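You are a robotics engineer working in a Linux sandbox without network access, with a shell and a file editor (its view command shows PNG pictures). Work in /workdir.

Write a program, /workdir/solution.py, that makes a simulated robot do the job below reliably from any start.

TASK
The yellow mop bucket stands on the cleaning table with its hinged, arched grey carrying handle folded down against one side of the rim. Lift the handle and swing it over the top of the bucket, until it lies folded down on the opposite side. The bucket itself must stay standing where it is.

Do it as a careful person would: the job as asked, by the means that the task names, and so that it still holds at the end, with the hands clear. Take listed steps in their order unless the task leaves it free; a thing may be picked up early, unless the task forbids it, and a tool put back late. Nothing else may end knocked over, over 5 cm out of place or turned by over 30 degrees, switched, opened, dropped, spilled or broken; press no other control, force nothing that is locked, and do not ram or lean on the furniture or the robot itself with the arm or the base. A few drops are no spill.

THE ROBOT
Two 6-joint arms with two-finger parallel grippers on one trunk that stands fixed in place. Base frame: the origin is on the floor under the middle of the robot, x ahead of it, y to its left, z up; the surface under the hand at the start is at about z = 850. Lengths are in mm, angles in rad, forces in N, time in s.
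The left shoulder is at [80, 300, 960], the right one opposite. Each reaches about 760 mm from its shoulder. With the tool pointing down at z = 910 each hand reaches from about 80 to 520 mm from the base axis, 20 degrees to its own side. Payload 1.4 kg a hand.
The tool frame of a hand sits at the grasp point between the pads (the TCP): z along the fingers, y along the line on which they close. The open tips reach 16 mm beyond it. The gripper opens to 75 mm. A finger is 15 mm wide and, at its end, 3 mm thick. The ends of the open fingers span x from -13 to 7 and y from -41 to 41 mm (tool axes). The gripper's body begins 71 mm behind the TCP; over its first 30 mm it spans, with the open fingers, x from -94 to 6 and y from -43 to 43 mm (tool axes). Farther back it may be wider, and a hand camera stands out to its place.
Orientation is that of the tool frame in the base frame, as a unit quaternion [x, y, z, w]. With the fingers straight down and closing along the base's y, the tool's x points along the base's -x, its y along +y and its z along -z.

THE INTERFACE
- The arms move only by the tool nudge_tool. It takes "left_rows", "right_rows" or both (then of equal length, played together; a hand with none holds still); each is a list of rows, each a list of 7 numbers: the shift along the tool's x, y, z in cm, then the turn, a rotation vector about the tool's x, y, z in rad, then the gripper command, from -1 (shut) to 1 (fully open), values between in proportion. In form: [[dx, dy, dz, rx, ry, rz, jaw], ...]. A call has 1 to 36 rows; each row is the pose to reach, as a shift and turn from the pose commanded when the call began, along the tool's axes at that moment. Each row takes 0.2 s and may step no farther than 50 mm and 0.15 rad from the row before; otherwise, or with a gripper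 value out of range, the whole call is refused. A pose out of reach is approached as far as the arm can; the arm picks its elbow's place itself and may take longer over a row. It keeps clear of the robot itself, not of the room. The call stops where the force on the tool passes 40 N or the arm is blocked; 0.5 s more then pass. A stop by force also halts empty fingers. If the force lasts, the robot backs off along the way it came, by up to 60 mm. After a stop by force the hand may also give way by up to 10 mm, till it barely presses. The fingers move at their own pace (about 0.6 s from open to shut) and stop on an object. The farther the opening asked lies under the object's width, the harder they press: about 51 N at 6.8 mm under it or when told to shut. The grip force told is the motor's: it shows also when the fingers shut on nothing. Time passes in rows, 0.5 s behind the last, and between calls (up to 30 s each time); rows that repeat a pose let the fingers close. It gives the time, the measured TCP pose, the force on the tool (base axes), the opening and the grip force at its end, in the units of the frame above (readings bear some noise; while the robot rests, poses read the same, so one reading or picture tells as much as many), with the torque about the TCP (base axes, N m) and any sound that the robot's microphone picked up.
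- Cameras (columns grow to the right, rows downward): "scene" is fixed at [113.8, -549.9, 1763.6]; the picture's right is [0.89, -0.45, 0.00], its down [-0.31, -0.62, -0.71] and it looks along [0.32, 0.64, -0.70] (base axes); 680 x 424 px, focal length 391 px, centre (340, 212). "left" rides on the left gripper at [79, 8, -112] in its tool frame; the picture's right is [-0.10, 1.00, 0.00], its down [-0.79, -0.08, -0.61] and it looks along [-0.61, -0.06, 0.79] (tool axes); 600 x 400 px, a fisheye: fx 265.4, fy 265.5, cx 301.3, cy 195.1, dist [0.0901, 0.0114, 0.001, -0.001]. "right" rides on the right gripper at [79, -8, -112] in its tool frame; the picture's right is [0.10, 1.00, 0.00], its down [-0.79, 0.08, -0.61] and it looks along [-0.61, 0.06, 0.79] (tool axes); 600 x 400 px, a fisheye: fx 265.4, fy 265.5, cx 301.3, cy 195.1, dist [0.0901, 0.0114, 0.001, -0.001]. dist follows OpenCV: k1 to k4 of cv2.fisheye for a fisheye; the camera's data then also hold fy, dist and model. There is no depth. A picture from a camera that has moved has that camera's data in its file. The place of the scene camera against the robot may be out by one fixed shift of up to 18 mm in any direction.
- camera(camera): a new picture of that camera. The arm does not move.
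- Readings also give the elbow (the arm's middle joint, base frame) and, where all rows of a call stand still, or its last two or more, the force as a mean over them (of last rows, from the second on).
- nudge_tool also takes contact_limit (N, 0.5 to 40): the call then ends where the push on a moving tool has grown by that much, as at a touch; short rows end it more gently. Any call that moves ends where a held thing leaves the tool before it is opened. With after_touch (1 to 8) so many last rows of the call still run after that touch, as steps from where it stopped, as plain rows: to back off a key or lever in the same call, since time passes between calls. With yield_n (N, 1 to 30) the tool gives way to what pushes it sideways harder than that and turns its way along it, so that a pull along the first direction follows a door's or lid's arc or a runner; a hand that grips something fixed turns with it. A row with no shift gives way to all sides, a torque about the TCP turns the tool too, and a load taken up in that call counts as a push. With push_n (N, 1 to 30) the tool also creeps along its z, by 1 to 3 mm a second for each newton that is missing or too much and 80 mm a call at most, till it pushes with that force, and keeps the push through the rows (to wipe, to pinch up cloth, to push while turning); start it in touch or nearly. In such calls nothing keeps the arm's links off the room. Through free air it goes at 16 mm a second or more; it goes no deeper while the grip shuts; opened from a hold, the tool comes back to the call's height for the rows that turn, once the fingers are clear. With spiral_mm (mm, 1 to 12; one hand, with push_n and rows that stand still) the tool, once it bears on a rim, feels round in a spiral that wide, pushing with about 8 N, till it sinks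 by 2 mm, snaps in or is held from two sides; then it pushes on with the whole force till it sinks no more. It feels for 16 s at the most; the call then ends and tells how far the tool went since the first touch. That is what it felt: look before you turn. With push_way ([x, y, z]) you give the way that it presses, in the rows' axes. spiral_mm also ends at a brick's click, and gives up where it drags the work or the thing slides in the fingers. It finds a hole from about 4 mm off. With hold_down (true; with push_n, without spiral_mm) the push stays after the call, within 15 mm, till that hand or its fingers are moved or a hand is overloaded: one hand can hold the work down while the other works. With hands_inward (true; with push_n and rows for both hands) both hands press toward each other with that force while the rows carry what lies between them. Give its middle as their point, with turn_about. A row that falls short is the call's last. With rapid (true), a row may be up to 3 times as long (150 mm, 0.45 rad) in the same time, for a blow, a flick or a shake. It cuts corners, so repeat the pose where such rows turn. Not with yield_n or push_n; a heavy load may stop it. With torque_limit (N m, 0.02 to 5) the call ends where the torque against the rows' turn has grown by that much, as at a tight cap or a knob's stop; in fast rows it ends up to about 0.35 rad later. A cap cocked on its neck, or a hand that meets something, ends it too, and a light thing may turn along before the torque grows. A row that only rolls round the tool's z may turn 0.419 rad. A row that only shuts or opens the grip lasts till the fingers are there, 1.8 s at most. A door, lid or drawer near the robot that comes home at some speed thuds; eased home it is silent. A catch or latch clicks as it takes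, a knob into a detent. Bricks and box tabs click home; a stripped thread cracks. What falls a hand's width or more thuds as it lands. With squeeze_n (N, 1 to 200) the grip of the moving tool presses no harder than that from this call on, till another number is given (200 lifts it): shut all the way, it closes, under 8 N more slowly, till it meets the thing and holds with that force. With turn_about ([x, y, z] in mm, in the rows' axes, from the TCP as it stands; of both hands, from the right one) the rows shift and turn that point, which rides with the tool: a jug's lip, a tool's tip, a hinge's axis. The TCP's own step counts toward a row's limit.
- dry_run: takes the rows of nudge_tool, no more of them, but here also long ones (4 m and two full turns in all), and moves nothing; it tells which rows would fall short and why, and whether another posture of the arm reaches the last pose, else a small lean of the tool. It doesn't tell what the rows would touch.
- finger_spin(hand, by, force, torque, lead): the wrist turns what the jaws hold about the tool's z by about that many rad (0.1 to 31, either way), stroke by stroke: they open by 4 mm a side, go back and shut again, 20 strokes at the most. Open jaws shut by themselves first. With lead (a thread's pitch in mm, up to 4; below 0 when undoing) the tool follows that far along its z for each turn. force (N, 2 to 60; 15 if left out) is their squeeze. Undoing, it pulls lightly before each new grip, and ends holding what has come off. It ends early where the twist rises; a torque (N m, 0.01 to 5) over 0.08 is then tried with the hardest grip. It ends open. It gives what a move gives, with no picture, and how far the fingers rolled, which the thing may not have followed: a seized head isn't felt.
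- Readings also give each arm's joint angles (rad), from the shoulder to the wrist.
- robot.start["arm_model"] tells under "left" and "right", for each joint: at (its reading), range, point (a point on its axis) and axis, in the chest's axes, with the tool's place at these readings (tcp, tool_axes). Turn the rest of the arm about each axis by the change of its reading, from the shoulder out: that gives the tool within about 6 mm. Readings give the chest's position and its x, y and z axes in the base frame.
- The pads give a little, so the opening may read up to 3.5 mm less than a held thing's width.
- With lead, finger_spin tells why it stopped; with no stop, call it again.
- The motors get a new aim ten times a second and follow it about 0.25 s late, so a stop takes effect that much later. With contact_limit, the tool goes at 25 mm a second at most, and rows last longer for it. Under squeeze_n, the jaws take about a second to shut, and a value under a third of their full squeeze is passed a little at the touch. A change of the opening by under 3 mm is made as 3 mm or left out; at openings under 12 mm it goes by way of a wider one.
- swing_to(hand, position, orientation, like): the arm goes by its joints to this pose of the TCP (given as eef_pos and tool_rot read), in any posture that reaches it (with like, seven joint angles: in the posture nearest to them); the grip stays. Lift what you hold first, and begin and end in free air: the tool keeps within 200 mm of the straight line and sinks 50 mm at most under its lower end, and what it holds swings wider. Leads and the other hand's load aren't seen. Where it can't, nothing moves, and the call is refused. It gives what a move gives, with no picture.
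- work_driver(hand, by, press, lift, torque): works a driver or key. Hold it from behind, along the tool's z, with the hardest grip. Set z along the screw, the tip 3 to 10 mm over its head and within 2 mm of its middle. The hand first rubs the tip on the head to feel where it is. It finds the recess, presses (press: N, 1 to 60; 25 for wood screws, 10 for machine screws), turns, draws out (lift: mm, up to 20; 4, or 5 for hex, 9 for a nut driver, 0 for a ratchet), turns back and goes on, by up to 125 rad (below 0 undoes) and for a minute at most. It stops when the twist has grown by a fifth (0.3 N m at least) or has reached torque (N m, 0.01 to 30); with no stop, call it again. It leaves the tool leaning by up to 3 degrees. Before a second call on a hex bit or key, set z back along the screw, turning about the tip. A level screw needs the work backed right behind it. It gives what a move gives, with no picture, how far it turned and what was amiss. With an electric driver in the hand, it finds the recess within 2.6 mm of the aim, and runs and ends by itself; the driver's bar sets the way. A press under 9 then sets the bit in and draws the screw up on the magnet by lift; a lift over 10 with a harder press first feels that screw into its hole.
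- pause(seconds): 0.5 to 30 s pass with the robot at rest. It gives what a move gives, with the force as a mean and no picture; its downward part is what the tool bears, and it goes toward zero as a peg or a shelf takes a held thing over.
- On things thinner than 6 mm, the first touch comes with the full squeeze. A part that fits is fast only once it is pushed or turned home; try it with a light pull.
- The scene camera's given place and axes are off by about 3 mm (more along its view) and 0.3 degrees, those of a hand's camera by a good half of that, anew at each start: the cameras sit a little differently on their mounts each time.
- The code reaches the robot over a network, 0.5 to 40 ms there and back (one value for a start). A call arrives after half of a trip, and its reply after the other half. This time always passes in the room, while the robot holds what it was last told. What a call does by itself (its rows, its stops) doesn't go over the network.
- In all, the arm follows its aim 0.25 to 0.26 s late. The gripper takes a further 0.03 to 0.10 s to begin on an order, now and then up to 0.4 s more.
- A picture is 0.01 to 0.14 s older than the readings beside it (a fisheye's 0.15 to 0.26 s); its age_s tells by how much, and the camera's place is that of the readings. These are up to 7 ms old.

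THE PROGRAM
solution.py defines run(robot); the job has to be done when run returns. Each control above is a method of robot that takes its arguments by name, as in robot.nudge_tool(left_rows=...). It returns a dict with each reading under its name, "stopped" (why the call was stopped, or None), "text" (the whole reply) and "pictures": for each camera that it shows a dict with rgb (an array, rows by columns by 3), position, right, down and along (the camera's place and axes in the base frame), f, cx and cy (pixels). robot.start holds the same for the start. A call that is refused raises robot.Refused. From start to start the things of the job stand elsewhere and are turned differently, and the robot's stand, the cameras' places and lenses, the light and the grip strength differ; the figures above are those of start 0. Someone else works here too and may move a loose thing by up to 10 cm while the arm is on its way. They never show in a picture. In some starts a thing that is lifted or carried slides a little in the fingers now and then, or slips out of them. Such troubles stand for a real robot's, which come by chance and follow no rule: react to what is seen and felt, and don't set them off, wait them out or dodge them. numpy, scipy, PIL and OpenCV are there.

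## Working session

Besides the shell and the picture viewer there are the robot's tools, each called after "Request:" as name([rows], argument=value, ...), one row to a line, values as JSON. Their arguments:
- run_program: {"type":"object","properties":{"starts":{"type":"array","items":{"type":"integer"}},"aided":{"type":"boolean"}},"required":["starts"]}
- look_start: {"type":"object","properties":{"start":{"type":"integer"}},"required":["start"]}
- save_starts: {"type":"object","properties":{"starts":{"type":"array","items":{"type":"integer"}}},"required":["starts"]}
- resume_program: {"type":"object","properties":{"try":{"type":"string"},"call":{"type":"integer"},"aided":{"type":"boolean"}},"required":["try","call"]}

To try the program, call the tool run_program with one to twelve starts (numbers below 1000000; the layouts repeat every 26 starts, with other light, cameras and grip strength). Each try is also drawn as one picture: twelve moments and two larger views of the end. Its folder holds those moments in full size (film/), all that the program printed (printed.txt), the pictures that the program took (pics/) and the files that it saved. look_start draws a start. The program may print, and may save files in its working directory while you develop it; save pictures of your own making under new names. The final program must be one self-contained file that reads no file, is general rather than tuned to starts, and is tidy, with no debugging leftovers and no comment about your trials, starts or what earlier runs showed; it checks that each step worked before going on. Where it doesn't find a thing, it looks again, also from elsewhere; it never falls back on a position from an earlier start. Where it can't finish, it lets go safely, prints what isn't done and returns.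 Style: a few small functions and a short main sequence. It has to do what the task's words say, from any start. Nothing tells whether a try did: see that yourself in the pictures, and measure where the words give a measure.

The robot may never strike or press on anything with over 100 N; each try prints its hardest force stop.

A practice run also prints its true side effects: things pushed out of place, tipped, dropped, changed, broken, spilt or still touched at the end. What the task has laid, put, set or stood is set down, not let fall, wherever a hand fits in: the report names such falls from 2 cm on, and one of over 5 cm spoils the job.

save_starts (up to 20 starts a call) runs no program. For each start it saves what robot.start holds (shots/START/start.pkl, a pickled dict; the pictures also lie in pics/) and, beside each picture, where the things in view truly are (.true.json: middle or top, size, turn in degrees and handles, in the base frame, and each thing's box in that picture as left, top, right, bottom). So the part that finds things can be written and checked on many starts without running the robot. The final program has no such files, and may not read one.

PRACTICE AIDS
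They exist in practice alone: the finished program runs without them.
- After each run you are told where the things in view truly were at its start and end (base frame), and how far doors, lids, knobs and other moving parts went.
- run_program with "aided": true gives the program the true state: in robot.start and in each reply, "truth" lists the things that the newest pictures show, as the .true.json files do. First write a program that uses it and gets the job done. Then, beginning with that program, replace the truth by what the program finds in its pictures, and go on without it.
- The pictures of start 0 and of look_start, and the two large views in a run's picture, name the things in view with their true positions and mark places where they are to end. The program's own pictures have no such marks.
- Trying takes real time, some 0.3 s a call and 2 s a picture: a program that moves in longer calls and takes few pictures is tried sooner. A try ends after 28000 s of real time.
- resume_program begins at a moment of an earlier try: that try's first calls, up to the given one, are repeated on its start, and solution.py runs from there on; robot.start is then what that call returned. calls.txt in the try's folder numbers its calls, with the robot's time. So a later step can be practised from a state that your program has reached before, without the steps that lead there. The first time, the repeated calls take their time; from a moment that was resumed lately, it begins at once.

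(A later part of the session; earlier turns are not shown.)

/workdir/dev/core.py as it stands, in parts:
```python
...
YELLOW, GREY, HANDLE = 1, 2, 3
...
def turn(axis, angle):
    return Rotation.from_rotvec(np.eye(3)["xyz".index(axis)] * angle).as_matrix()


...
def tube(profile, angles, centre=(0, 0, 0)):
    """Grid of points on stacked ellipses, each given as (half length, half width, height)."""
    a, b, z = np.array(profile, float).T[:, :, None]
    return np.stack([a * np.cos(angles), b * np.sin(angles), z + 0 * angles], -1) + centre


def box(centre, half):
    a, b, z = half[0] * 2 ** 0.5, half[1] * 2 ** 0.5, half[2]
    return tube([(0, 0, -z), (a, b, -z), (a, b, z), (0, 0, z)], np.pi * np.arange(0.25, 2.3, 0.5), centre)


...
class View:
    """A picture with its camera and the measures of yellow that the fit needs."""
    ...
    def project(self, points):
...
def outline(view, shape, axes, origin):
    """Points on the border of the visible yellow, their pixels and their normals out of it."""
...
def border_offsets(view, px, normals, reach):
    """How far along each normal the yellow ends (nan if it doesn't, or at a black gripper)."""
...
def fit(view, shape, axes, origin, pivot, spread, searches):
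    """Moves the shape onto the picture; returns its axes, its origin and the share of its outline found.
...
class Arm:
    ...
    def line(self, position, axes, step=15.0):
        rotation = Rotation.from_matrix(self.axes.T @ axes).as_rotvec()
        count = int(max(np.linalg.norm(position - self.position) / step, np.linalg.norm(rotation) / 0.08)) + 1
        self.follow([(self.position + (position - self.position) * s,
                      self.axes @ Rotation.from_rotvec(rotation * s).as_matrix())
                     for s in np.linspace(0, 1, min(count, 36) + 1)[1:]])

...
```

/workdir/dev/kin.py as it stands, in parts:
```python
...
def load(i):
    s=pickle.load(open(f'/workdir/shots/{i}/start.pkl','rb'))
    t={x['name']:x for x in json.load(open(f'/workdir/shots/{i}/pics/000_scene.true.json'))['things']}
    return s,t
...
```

View /tmp/z.png

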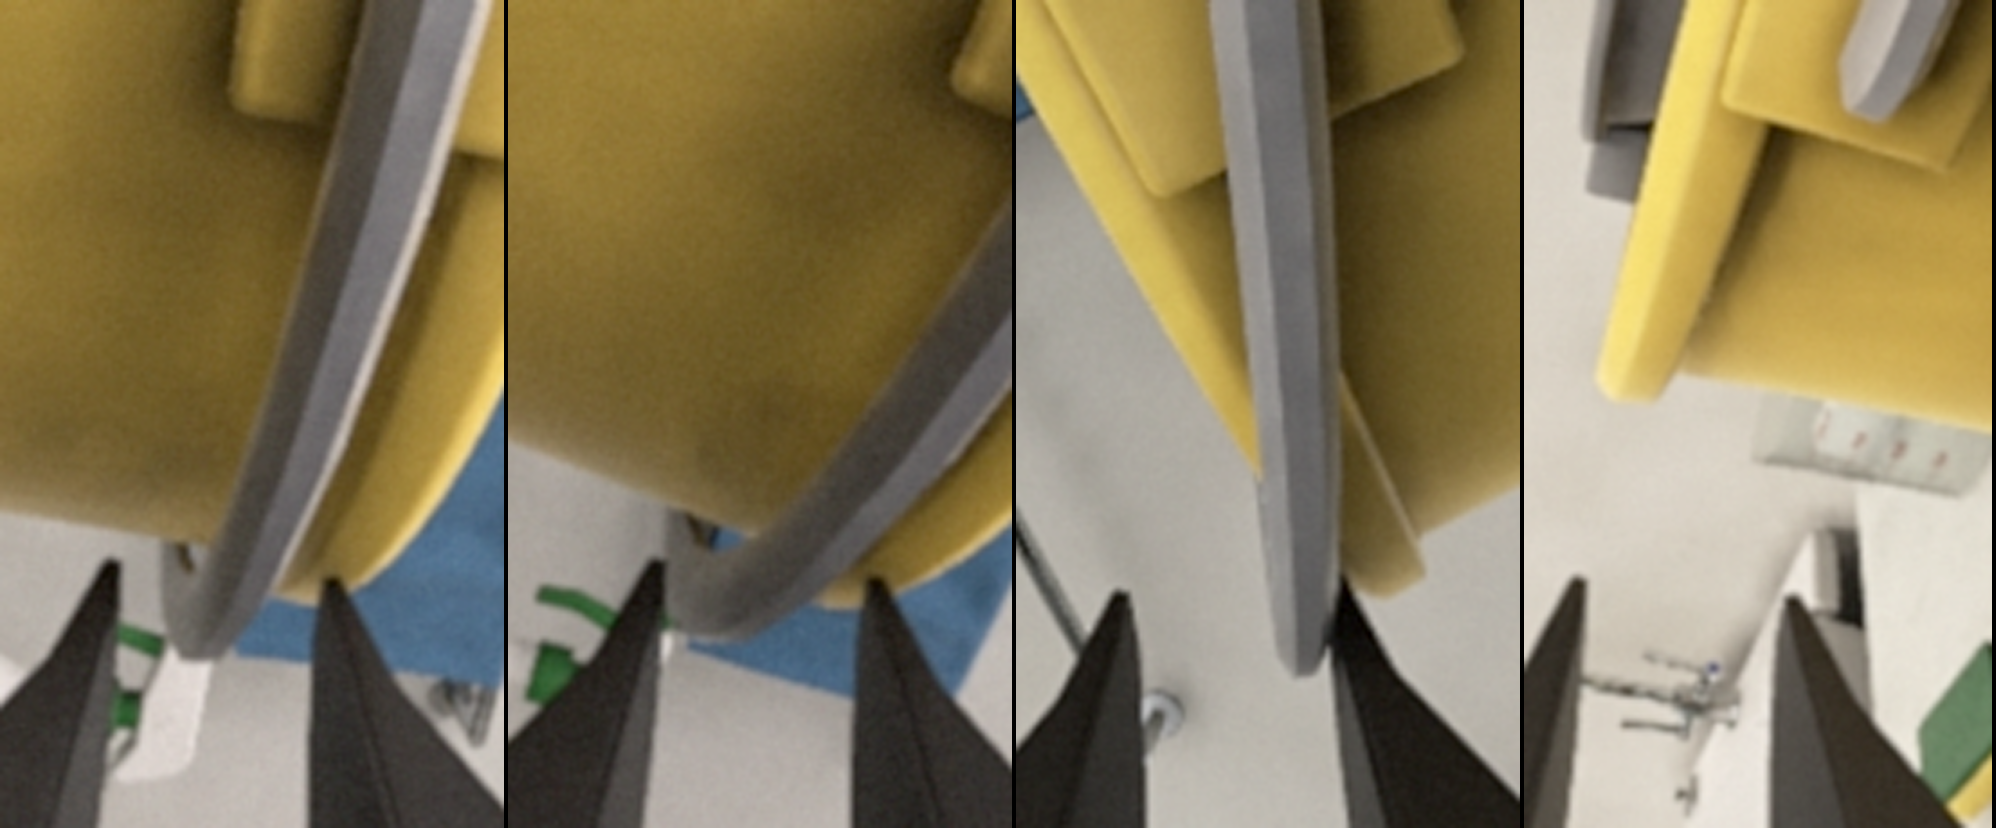

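```bash
cd /workdir/dev; cat > tips.py <<'E'
import pickle,glob,sys
from core import *
from scipy.optimize import least_squares
np.set_printoptions(precision=1,suppress=True,linewidth=200)
def tips(pic,last,hand):
    v=View(pic); p=np.array(last[hand+'_eef_pos']); R=Rotation.from_quat(last[hand+'_tool_rot']).as_matrix(); w=last[hand+'_grip_width']
    out=[]
    for s in(-1,1):
        u=v.project(p+R@(3,s*(w/2+1),16)); x0,y0=np.round(u).astype(int)
        g=pic['rgb'][y0-20:y0+20,x0-14:x0+14].mean(-1); g=cv2.resize(g,None,fx=4,fy=4,interpolation=cv2.INTER_CUBIC)
        m=g<(np.median(g[:20])+g.min())/2; n,l=cv2.connectedComponents(m.astype(np.uint8)); k=l.flat[np.argmin(g+1000*(np.arange(160)[:,None]<140))]
        ys,xs=np.nonzero(l==k); y=ys.min(); out.append(np.array([(xs[ys<y+4].mean()+.5)/4-.5+x0-14,y/4-.5+y0-20]))
    r=least_squares(lambda a:np.r_[v.project(p+R@(a[0],a[1]-(w/2+1),a[2]))-out[0],v.project(p+R@(a[0],a[1]+(w/2+1),a[2]))-out[1]],[0,0,16.])
    r2=least_squares(lambda a:np.r_[v.project(p+R@(a[0],a[1]-(w/2+1),16))-out[0],v.project(p+R@(a[0],a[1]+(w/2+1),16))-out[1]],[0,0.])
    return w,r.x,r2.x
if __name__=='__main__':
  for i in range(0,26,2):
    s=pickle.load(open(f'../shots/{i}/start.pkl','rb'))
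    print(i,*tips(s['pictures']['left'],s,'left')[1:],*tips(s['pictures']['right'],s,'right')[1:])
  for f in sorted(glob.glob('../runs/00[56]*/log.pkl')):
    log=pickle.load(open(f,'rb')); h=list(log[8]['pictures'])[0]
    print(f,h,*tips(log[0]['pictures'][h],log[0],h),*tips(log[8]['pictures'][h],log[7],h))
E
python3 tips.py
```

```text
0 [ 9.3  0.4 12.9] [7.7 0.2] [ 8.9 -1.4 12.3] [ 7.  -1.3]
2 [ 7.3 -1.  11.5] [ 4.9 -1.3] [ 7.8  1.2 15. ] [7.2 1.2]
4 [ 9.3  0.9 11.1] [6.8 0.7] [ 6.3 -0.1 16.1] [ 6.4 -0.1]
6 [ 8.7 -0.2 13.6] [ 7.5 -0.3] [ 6.4  1.  15.4] [6.1 1. ]
8 [ 8.1 -0.1 12.3] [ 6.3 -0.3] [ 8.9 -1.2 12.4] [ 7.1 -1. ]
10 [ 8.6 -1.  11.6] [ 6.3 -1.2] [ 5.1 -2.1 13.4] [ 3.7 -2. ]
12 [ 8.   0.7 14.8] [7.3 0.6] [ 9.  -1.2 11.5] [ 6.6 -1. ]
14 [ 6.8  0.4 12.3] [4.9 0.3] [ 7.  -2.4 13.1] [ 5.4 -2.3]
16 [ 2.5  0.3 27.3] [8.3 0.7] [ 6.9 -1.3 11.3] [ 4.4 -1.2]
18 [ 7.4  2.6 11.4] [4.9 2.5] [ 5.5  1.1 14.7] [4.8 1.1]
20 [ 7.   0.1 16.1] [7.1 0.1] [ 4.9 -4.  12.9] [ 3.2 -3.9]
22 [ 6.4 -0.6 16.7] [ 6.7 -0.6] [ 9.3 -0.8 11.7] [ 7.1 -0.6]
24 [ 9.3  1.1 13.3] [7.9 1.1] [ 4.7 -1.  16. ] [ 4.7 -1. ]
../runs/005_start0/log.pkl left 75.0 [ 9.3  0.4 12.9] [7.7 0.2] 30.4 [9.6 1.2 9.4] [6.  0.8]
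../runs/006_start1/log.pkl right 75.0 [ 9.5 -2.2 11.6] [ 7.2 -2. ] 30.2 [10.  -1.8  7.5] [ 5.3 -1.4]
../runs/006_start18/log.pkl right 75.0 [ 5.5  1.1 14.7] [4.8 1.1] 30.5 [ 6.1  1.8 10.2] [2.8 2.2]
../runs/006_start21/log.pkl left 74.9 [ 1.9  1.8 21.6] [4.8 2. ] 30.4 [ 8.  -0.6  9.6] [ 4.3 -1. ]
../runs/006_start7/log.pkl right 75.0 [ 9.4 -0.7 12.1] [ 7.4 -0.5] 30.4 [10.  -1.2  9.7] [ 6.5 -0.9]
```

```bash
cd /workdir/dev; cat > calib2.py <<'E'
import sys,glob,json,pickle
import core, kin
from core import *
np.set_printoptions(precision=1,suppress=True,linewidth=200)
SH=dict(a0=155.5,b0=114.5,r0=4,a1=177,b1=130,zl=9,zt=21,ar=188,br=136.5,ch=2,cz=2,cw=64,Rw=111.5,zw=43,Rb=62,zb=-91,Rt=104.5,A=193.5,B=141.2,w=8.5,t=3.2,lu=192,lw=17,l0=-15,l1=17,tabv=127,tabu=64,tabw=25,tabz=40,bl=0.)
def shape(p,angle):
    g=type('g',(),p); full=np.linspace(0,2*np.pi,65); foot=-246
    wall=np.linspace((g.a0,g.b0,foot+4),(g.a1,g.b1,g.zl),14)
    lip=[(g.ar-g.bl,g.br-g.bl,g.zl),(g.ar,g.br,g.zt-g.cz),(g.ar-g.ch,g.br-g.ch,g.zt),(g.a1,g.b1,g.zt)]
    body=[(0,0,foot),(g.a0-g.r0,g.b0-g.r0,foot),*wall,*lip,*(wall[::-2]-(3,3,0)),(0,0,foot+3)]
    cone=np.linspace((g.Rb,g.Rb,g.zb),(g.Rt,g.Rt,g.zw-5),6)
    wr=[(0,0,g.zb),*cone,(g.Rw,g.Rw,g.zw-5),(g.Rw,g.Rw,g.zw),(78,78,g.zw),(0,0,g.zw)]
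    parts=[(tube(body,full),YELLOW),(box((-g.lu+6,0,(g.l0+g.l1)/2),(6,g.lw,(g.l1-g.l0)/2)),YELLOW),(tube(wr,full[::2],(g.cw,0,0)),GREY),(box((180,0,30),(15,22,10)),GREY)]
    parts+=[(box((g.tabu,s*(g.tabv-17),g.tabz-10),(g.tabw,17,10)),GREY) for s in(1,-1)]
    if angle is not None:
        sec=[(g.A+g.w*np.cos(a),g.B+g.w*np.cos(a),g.t*np.sin(a)) for a in full[::8]]
        parts.append((tube(sec,np.linspace(0,np.pi,65))@turn('x',angle+np.pi/2).T,HANDLE))
    return parts
def load(files):
    V=[]
    def add(name,c,t,hand=None):
        h=t['mop bucket handle']; ax=h['axis']; Rb=turn('z',np.arctan2(ax[1],ax[0])); p=np.array(h['pivot']); v=View(c); del v.rgb
        V.append(dict(name=name,v=v,th=np.radians(h['now']),R=Rb,p=p,R0=Rb,p0=p,piv=p if hand is None else hand[0]+hand[1]@(6,0,15),hand=hand))
    for i in range(26):
        s,t=kin.load(i); add(f's{i}',s['pictures']['scene'],t)
    for f in files:
        log=pickle.load(open(f+'/log.pkl','rb')); tr={}
        for k,r in enumerate(log):
            for x in r.get('truth',[]): tr[x['name']]=x
            if 'clock' in r: last=r
            if k:
                for n,c in r.get('pictures',{}).items():
                    if n!='scene': add(f'{f[8:]}:{k}',c,tr,(np.array(last[n+'_eef_pos']),Rotation.from_quat(last[n+'_tool_rot']).as_matrix()))
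    return V
def allpts(parts): return np.concatenate([g.reshape(-1,3) for g,l in parts])
if __name__=='__main__':
    from scipy.spatial import cKDTree
    V=load(sys.argv[1:])
    try: sh=json.load(open('shape2.json'))
    except: sh=dict(SH)
    keys=[k for k in sh if k!='br']
    prev=None
    for v in V:
        sp=(0.06,)*3+(10,)*3 if v['hand'] else (0.005,)*3+(10,)*3; v['sp']=np.array(sp)
        c=[fit(v['v'],shape(sh,v['th']),v['R'],v['p'],v['piv'],sp,(48,16))]
        if v['hand'] and prev and prev['name'].split(':')[0]==v['name'].split(':')[0]:
            dR=prev['R']@prev['R0'].T; dt=prev['p']-(prev['piv']+dR@(prev['p0']-prev['piv']))
            c.append(fit(v['v'],shape(sh,v['th']),dR@v['R0'],v['piv']+dR@(v['p0']-v['piv'])+dt,v['piv'],(.03,)*3+(5,)*3,()))
        v['R'],v['p'],v['share']=max(c,key=lambda f:f[2]); prev=v
    def step(L,sig):
        nk=len(keys); H=np.zeros((nk+6*len(V),)*2); g=np.zeros(len(H)); tot=[]
        for vi,v in enumerate(V):
            view=v['v']; parts=shape(sh,v['th']); P,m,n=outline(view,parts,v['R'],v['p']); d=border_offsets(view,m,n,L); v['dbg']=(m,n,d)
            ok=~np.isnan(d); P,m,n,d=P[ok],m[ok],n[ok],d[ok]
            G=np.stack([((view.project(P+.1*e)-m)*n).sum(1)/.1 for e in np.eye(3)],1)
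            A=allpts(parts); q=(P-v['p'])@v['R']
            if len(q):
                ia=cKDTree(A).query(q,k=12)[1]; mid=(A[ia][:,:,None]+A[ia][:,None])/2; e=np.linalg.norm(mid-q[:,None,None],axis=-1).reshape(len(q),-1).argmin(1); r=np.arange(len(q)); i1,i2=ia[r,e//12],ia[r,e%12]
            else: i1=i2=np.zeros(0,int)
            J=[]
            for k in keys:
                p2=dict(sh);p2[k]+=1; D=allpts(shape(p2,v['th']))-A; J.append((((D[i1]+D[i2])/2@v['R'].T)*G).sum(1))
            J=np.c_[np.array(J).T,np.cross(P-v['piv'],G),G]
            w=1/(1+(d/sig)**2)**2/sig**2
            idx=np.r_[np.arange(nk),nk+6*vi+np.arange(6)]
            H[np.ix_(idx,idx)]+=J.T@(w[:,None]*J); g[idx]+=J.T@(w*d)
            dR=v['R']@v['R0'].T; e=np.r_[Rotation.from_matrix(dR).as_rotvec(),v['p']-(v['piv']+dR@(v['p0']-v['piv']))]; v['e']=e
            ii=idx[nk:]; H[ii,ii]+=1/v['sp']**2; g[ii]-=e/v['sp']**2; tot.append(np.median(abs(d)) if len(d) else 0)
        for k in range(nk): H[k,k]+=1
        x=np.linalg.solve(H,g)
        for k in range(nk): sh[keys[k]]=round(sh[keys[k]]+x[k],3)
        for vi,v in enumerate(V):
            e=x[nk+6*vi:][:6]; dR=Rotation.from_rotvec(e[:3]).as_matrix(); v['R']=dR@v['R']; v['p']=v['piv']+dR@(v['p']-v['piv'])+e[3:]
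        print(L,np.mean(tot[:26]).round(2),np.mean(tot[26:]).round(2),end='; ',flush=True)
    for L,sig in[(8,3),(8,2),(8,2),(6,1.5),(6,1.5),(6,1),(5,1),(5,1),(5,1),(5,1)]: step(L,sig)
    print({k:round(float(x),1) for k,x in sh.items()}); json.dump(sh,open('shape2.json','w'))
    with open('/tmp/cal.txt','w') as f:
      for v in V[26:]:
        m,n,d=v['dbg']; print(v['name'],np.degrees(v['th']).round(),'true-read',-v['e'][3:]@v['R0'],-np.degrees(v['e'][:3]),'tip',(v['piv']-v['p'])@v['R'],(abs(d)<1.2).sum(),len(d),file=f)
    pickle.dump([(v['name'],v['v'].camera['rgb'],v['dbg']) for v in V],open('/tmp/dbg.pkl','wb'))
E
cat > showdbg.py <<'E'
import pickle,sys,cv2,numpy as np
def draw(rgb,m,n,d,sc=1.5):
    im=cv2.resize(rgb[:,:,::-1],None,fx=sc,fy=sc,interpolation=cv2.INTER_CUBIC)
    for a,nn,dd in zip(m,n,d):
        p=tuple(np.round(((a+.5)*sc-.5)*16).astype(int).tolist()); cv2.circle(im,p,22,(255,0,0) if abs(dd)<1.2 else (0,0,255),-1,cv2.LINE_AA,4)
        if dd==dd: cv2.line(im,p,tuple(np.round(((a+dd*nn+.5)*sc-.5)*16).astype(int).tolist()),(0,255,0),1,cv2.LINE_AA,4)
    return im
if __name__=='__main__':
    D={n:(r,d) for n,r,d in pickle.load(open('/tmp/dbg.pkl','rb'))}
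    ims=[draw(D[n][0],*D[n][1])[:320] for n in sys.argv[1:]]
    cv2.imwrite('/tmp/z.png',np.vstack([np.hstack(ims[i:i+2]) for i in range(0,len(ims),2)]))
E
time python3 calib2.py ../runs/003_start0 ../runs/004_start0 ../runs/005_start0 ../runs/006_*; grep -E "start(21|7):" /tmp/cal.txt | cut -c5-; python3 showdbg.py 006_start21:21 006_start21:25 006_start21:30 006_start21:34 006_start21:38 006_start7:20
```

```text
8 0.31 0.41; 8 0.3 0.42; 8 0.28 0.37; 6 0.28 0.35; 6 0.27 0.33; 6 0.26 0.31; 5 0.24 0.29; 5 0.23 0.28; 5 0.23 0.27; 5 0.23 0.27; {'a0': 154.8, 'b0': 114.4, 'r0': 3.6, 'a1': 176.4, 'b1': 129.5, 'zl': 9.3, 'zt': 21.6, 'ar': 186.8, 'br': 136.5, 'ch': 3.2, 'cz': 3.1, 'cw': 63.0, 'Rw': 111.0, 'zw': 43.0, 'Rb': 61.1, 'zb': -91.2, 'Rt': 103.3, 'A': 193.7, 'B': 140.8, 'w': 9.8, 't': 4.3, 'lu': 189.6, 'lw': 16.3, 'l0': -14.6, 'l1': 17.1, 'tabv': 126.6, 'tabu': 62.5, 'tabw': 25.8, 'tabz': 41.6, 'bl': 0.1}
start21:8 93.0 true-read [  8.7   6.8 -10.7] [2.3 1.3 0.4] tip [-205.   -72.2  115.2] 60 81
start21:11 93.0 true-read [ 8.2  5.5 -8.9] [1.9 1.  0.6] tip [-205.7  -81.7   -1.9] 70 93
start21:15 93.0 true-read [  8.7   5.8 -10.3] [2.  1.3 0.8] tip [-174.2  -81.1   -5.3] 55 75
start21:17 93.0 true-read [  7.8   4.3 -10.1] [1.9 1.4 0.6] tip [-156.9  -80.3   -3.1] 52 66
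start21:19 93.0 true-read [  7.1   4.6 -10.9] [2.  1.3 0.8] tip [-154.5  -81.     6.6] 45 58
start21:21 77.0 true-read [  1.9   8.1 -13.4] [2.2 1.8 0.6] tip [-161.   -72.5   28. ] 46 72
start21:23 64.0 true-read [  3.3   6.6 -13.3] [1.4 1.4 1.2] tip [-159.7  -64.5   45.4] 29 46
start21:25 34.0 true-read [  3.4   3.5 -11.7] [4.  4.9 4.6] tip [-138.8  -36.7   74.9] 25 32
start21:27 6.0 true-read [  8.4   2.8 -16.5] [0.4 2.3 0.9] tip [-127.3    0.5   77.9] 28 31
start21:30 -34.0 true-read [  9.5   2.1 -16.1] [-0.5  2.3  1.4] tip [-130.1   39.3   75. ] 23 23
start21:32 -57.0 true-read [ 15.4   3.6 -16.7] [1.  6.3 3.5] tip [-140.2   60.9   44. ] 40 57
start21:34 -62.0 true-read [ 15.2   2.  -14.6] [-1.   3.2  1.7] tip [-148.7   63.8   44.8] 51 58
start21:36 -70.0 true-read [ 14.9   0.8 -14.6] [-1.   3.6  1.6] tip [-147.9   70.3   34. ] 58 74
start21:38 -71.0 true-read [ 10.7  -1.6 -12.8] [-0.8  2.2  1.3] tip [-153.4   71.3   35. ] 35 44
start21:40 -93.0 true-read [ 15.1   2.6 -13.2] [-1.2  4.4  0.4] tip [-148.7   79.5   -0.7] 54 75
start21:45 -93.0 true-read [ 14.5   0.3 -12.9] [-1.3  2.8  1.6] tip [-198.7   75.2   -1.6] 64 88
start7:8 93.0 true-read [-6.3  6.   1. ] [-3.8 -2.2 -2. ] tip [-219.8  -74.3  127.5] 50 63
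start7:10 93.0 true-read [-8.8  2.4  4.6] [-4.3 -3.4 -0.5] tip [-203.9  -83.6   -6.6] 48 70
start7:15 93.0 true-read [-7.3  3.4  2.7] [-4.3 -3.  -1. ] tip [-172.4  -81.9   -7.9] 45 60
start7:18 93.0 true-read [-7.3  3.1  3.8] [-4.2 -3.1 -1.1] tip [-152.2  -81.3   -3.3] 44 54
start7:20 93.0 true-read [-5.5  1.1  1.8] [-3.7 -2.5  0.8] tip [-150.   -87.7   -3.2] 40 54
start7:22 77.0 true-read [-3.8  0.2  3.9] [-3.9 -3.  -0.6] tip [-148.2  -84.9   31. ] 37 44
start7:24 63.0 true-read [ 1.  -0.6  4.4] [-4.  -2.4 -2. ] tip [-145.8  -77.1   53. ] 19 28
start7:26 39.0 true-read [-5.2  2.4  5.1] [-4.2 -1.9 -1. ] tip [-128.2  -50.6   76.9] 22 26
start7:28 8.0 true-read [-5.6  1.6  5.7] [-3.4 -1.8 -1.5] tip [-126.7   -6.5   81.4] 28 32
start7:31 -38.0 true-read [-6.9  5.3  5.3] [-4.3 -2.1 -1.3] tip [-130.1   38.8   65.8] 26 28
start7:33 -55.0 true-read [-3.5  7.   4.6] [-4.1 -2.  -1. ] tip [-142.6   59.2   54.5] 29 36
start7:35 -68.0 true-read [-9.1  4.5  4.3] [-3.5 -2.4 -1.4] tip [-157.2   65.5   38.9] 42 50
start7:37 -76.0 true-read [-1.1  9.5  5.2] [-4.  -2.3 -1.8] tip [-147.6   75.5   30.1] 42 51
start7:39 -85.0 true-read [-4.6  8.4  3.5] [-4.  -2.  -3.1] tip [-149.8   79.    17.9] 50 68
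start7:41 -93.0 true-read [-7.9  4.9  2.3] [-3.8 -1.9 -1. ] tip [-153.8   76.8   -2.2] 49 60
start7:46 -93.0 true-read [-6.7  6.2  0.4] [-4.2 -2.  -1.5] tip [-204.8   77.4   -5.5] 78 91
real	0m36.917s
user	0m35.135s
sys	0m0.783s
```

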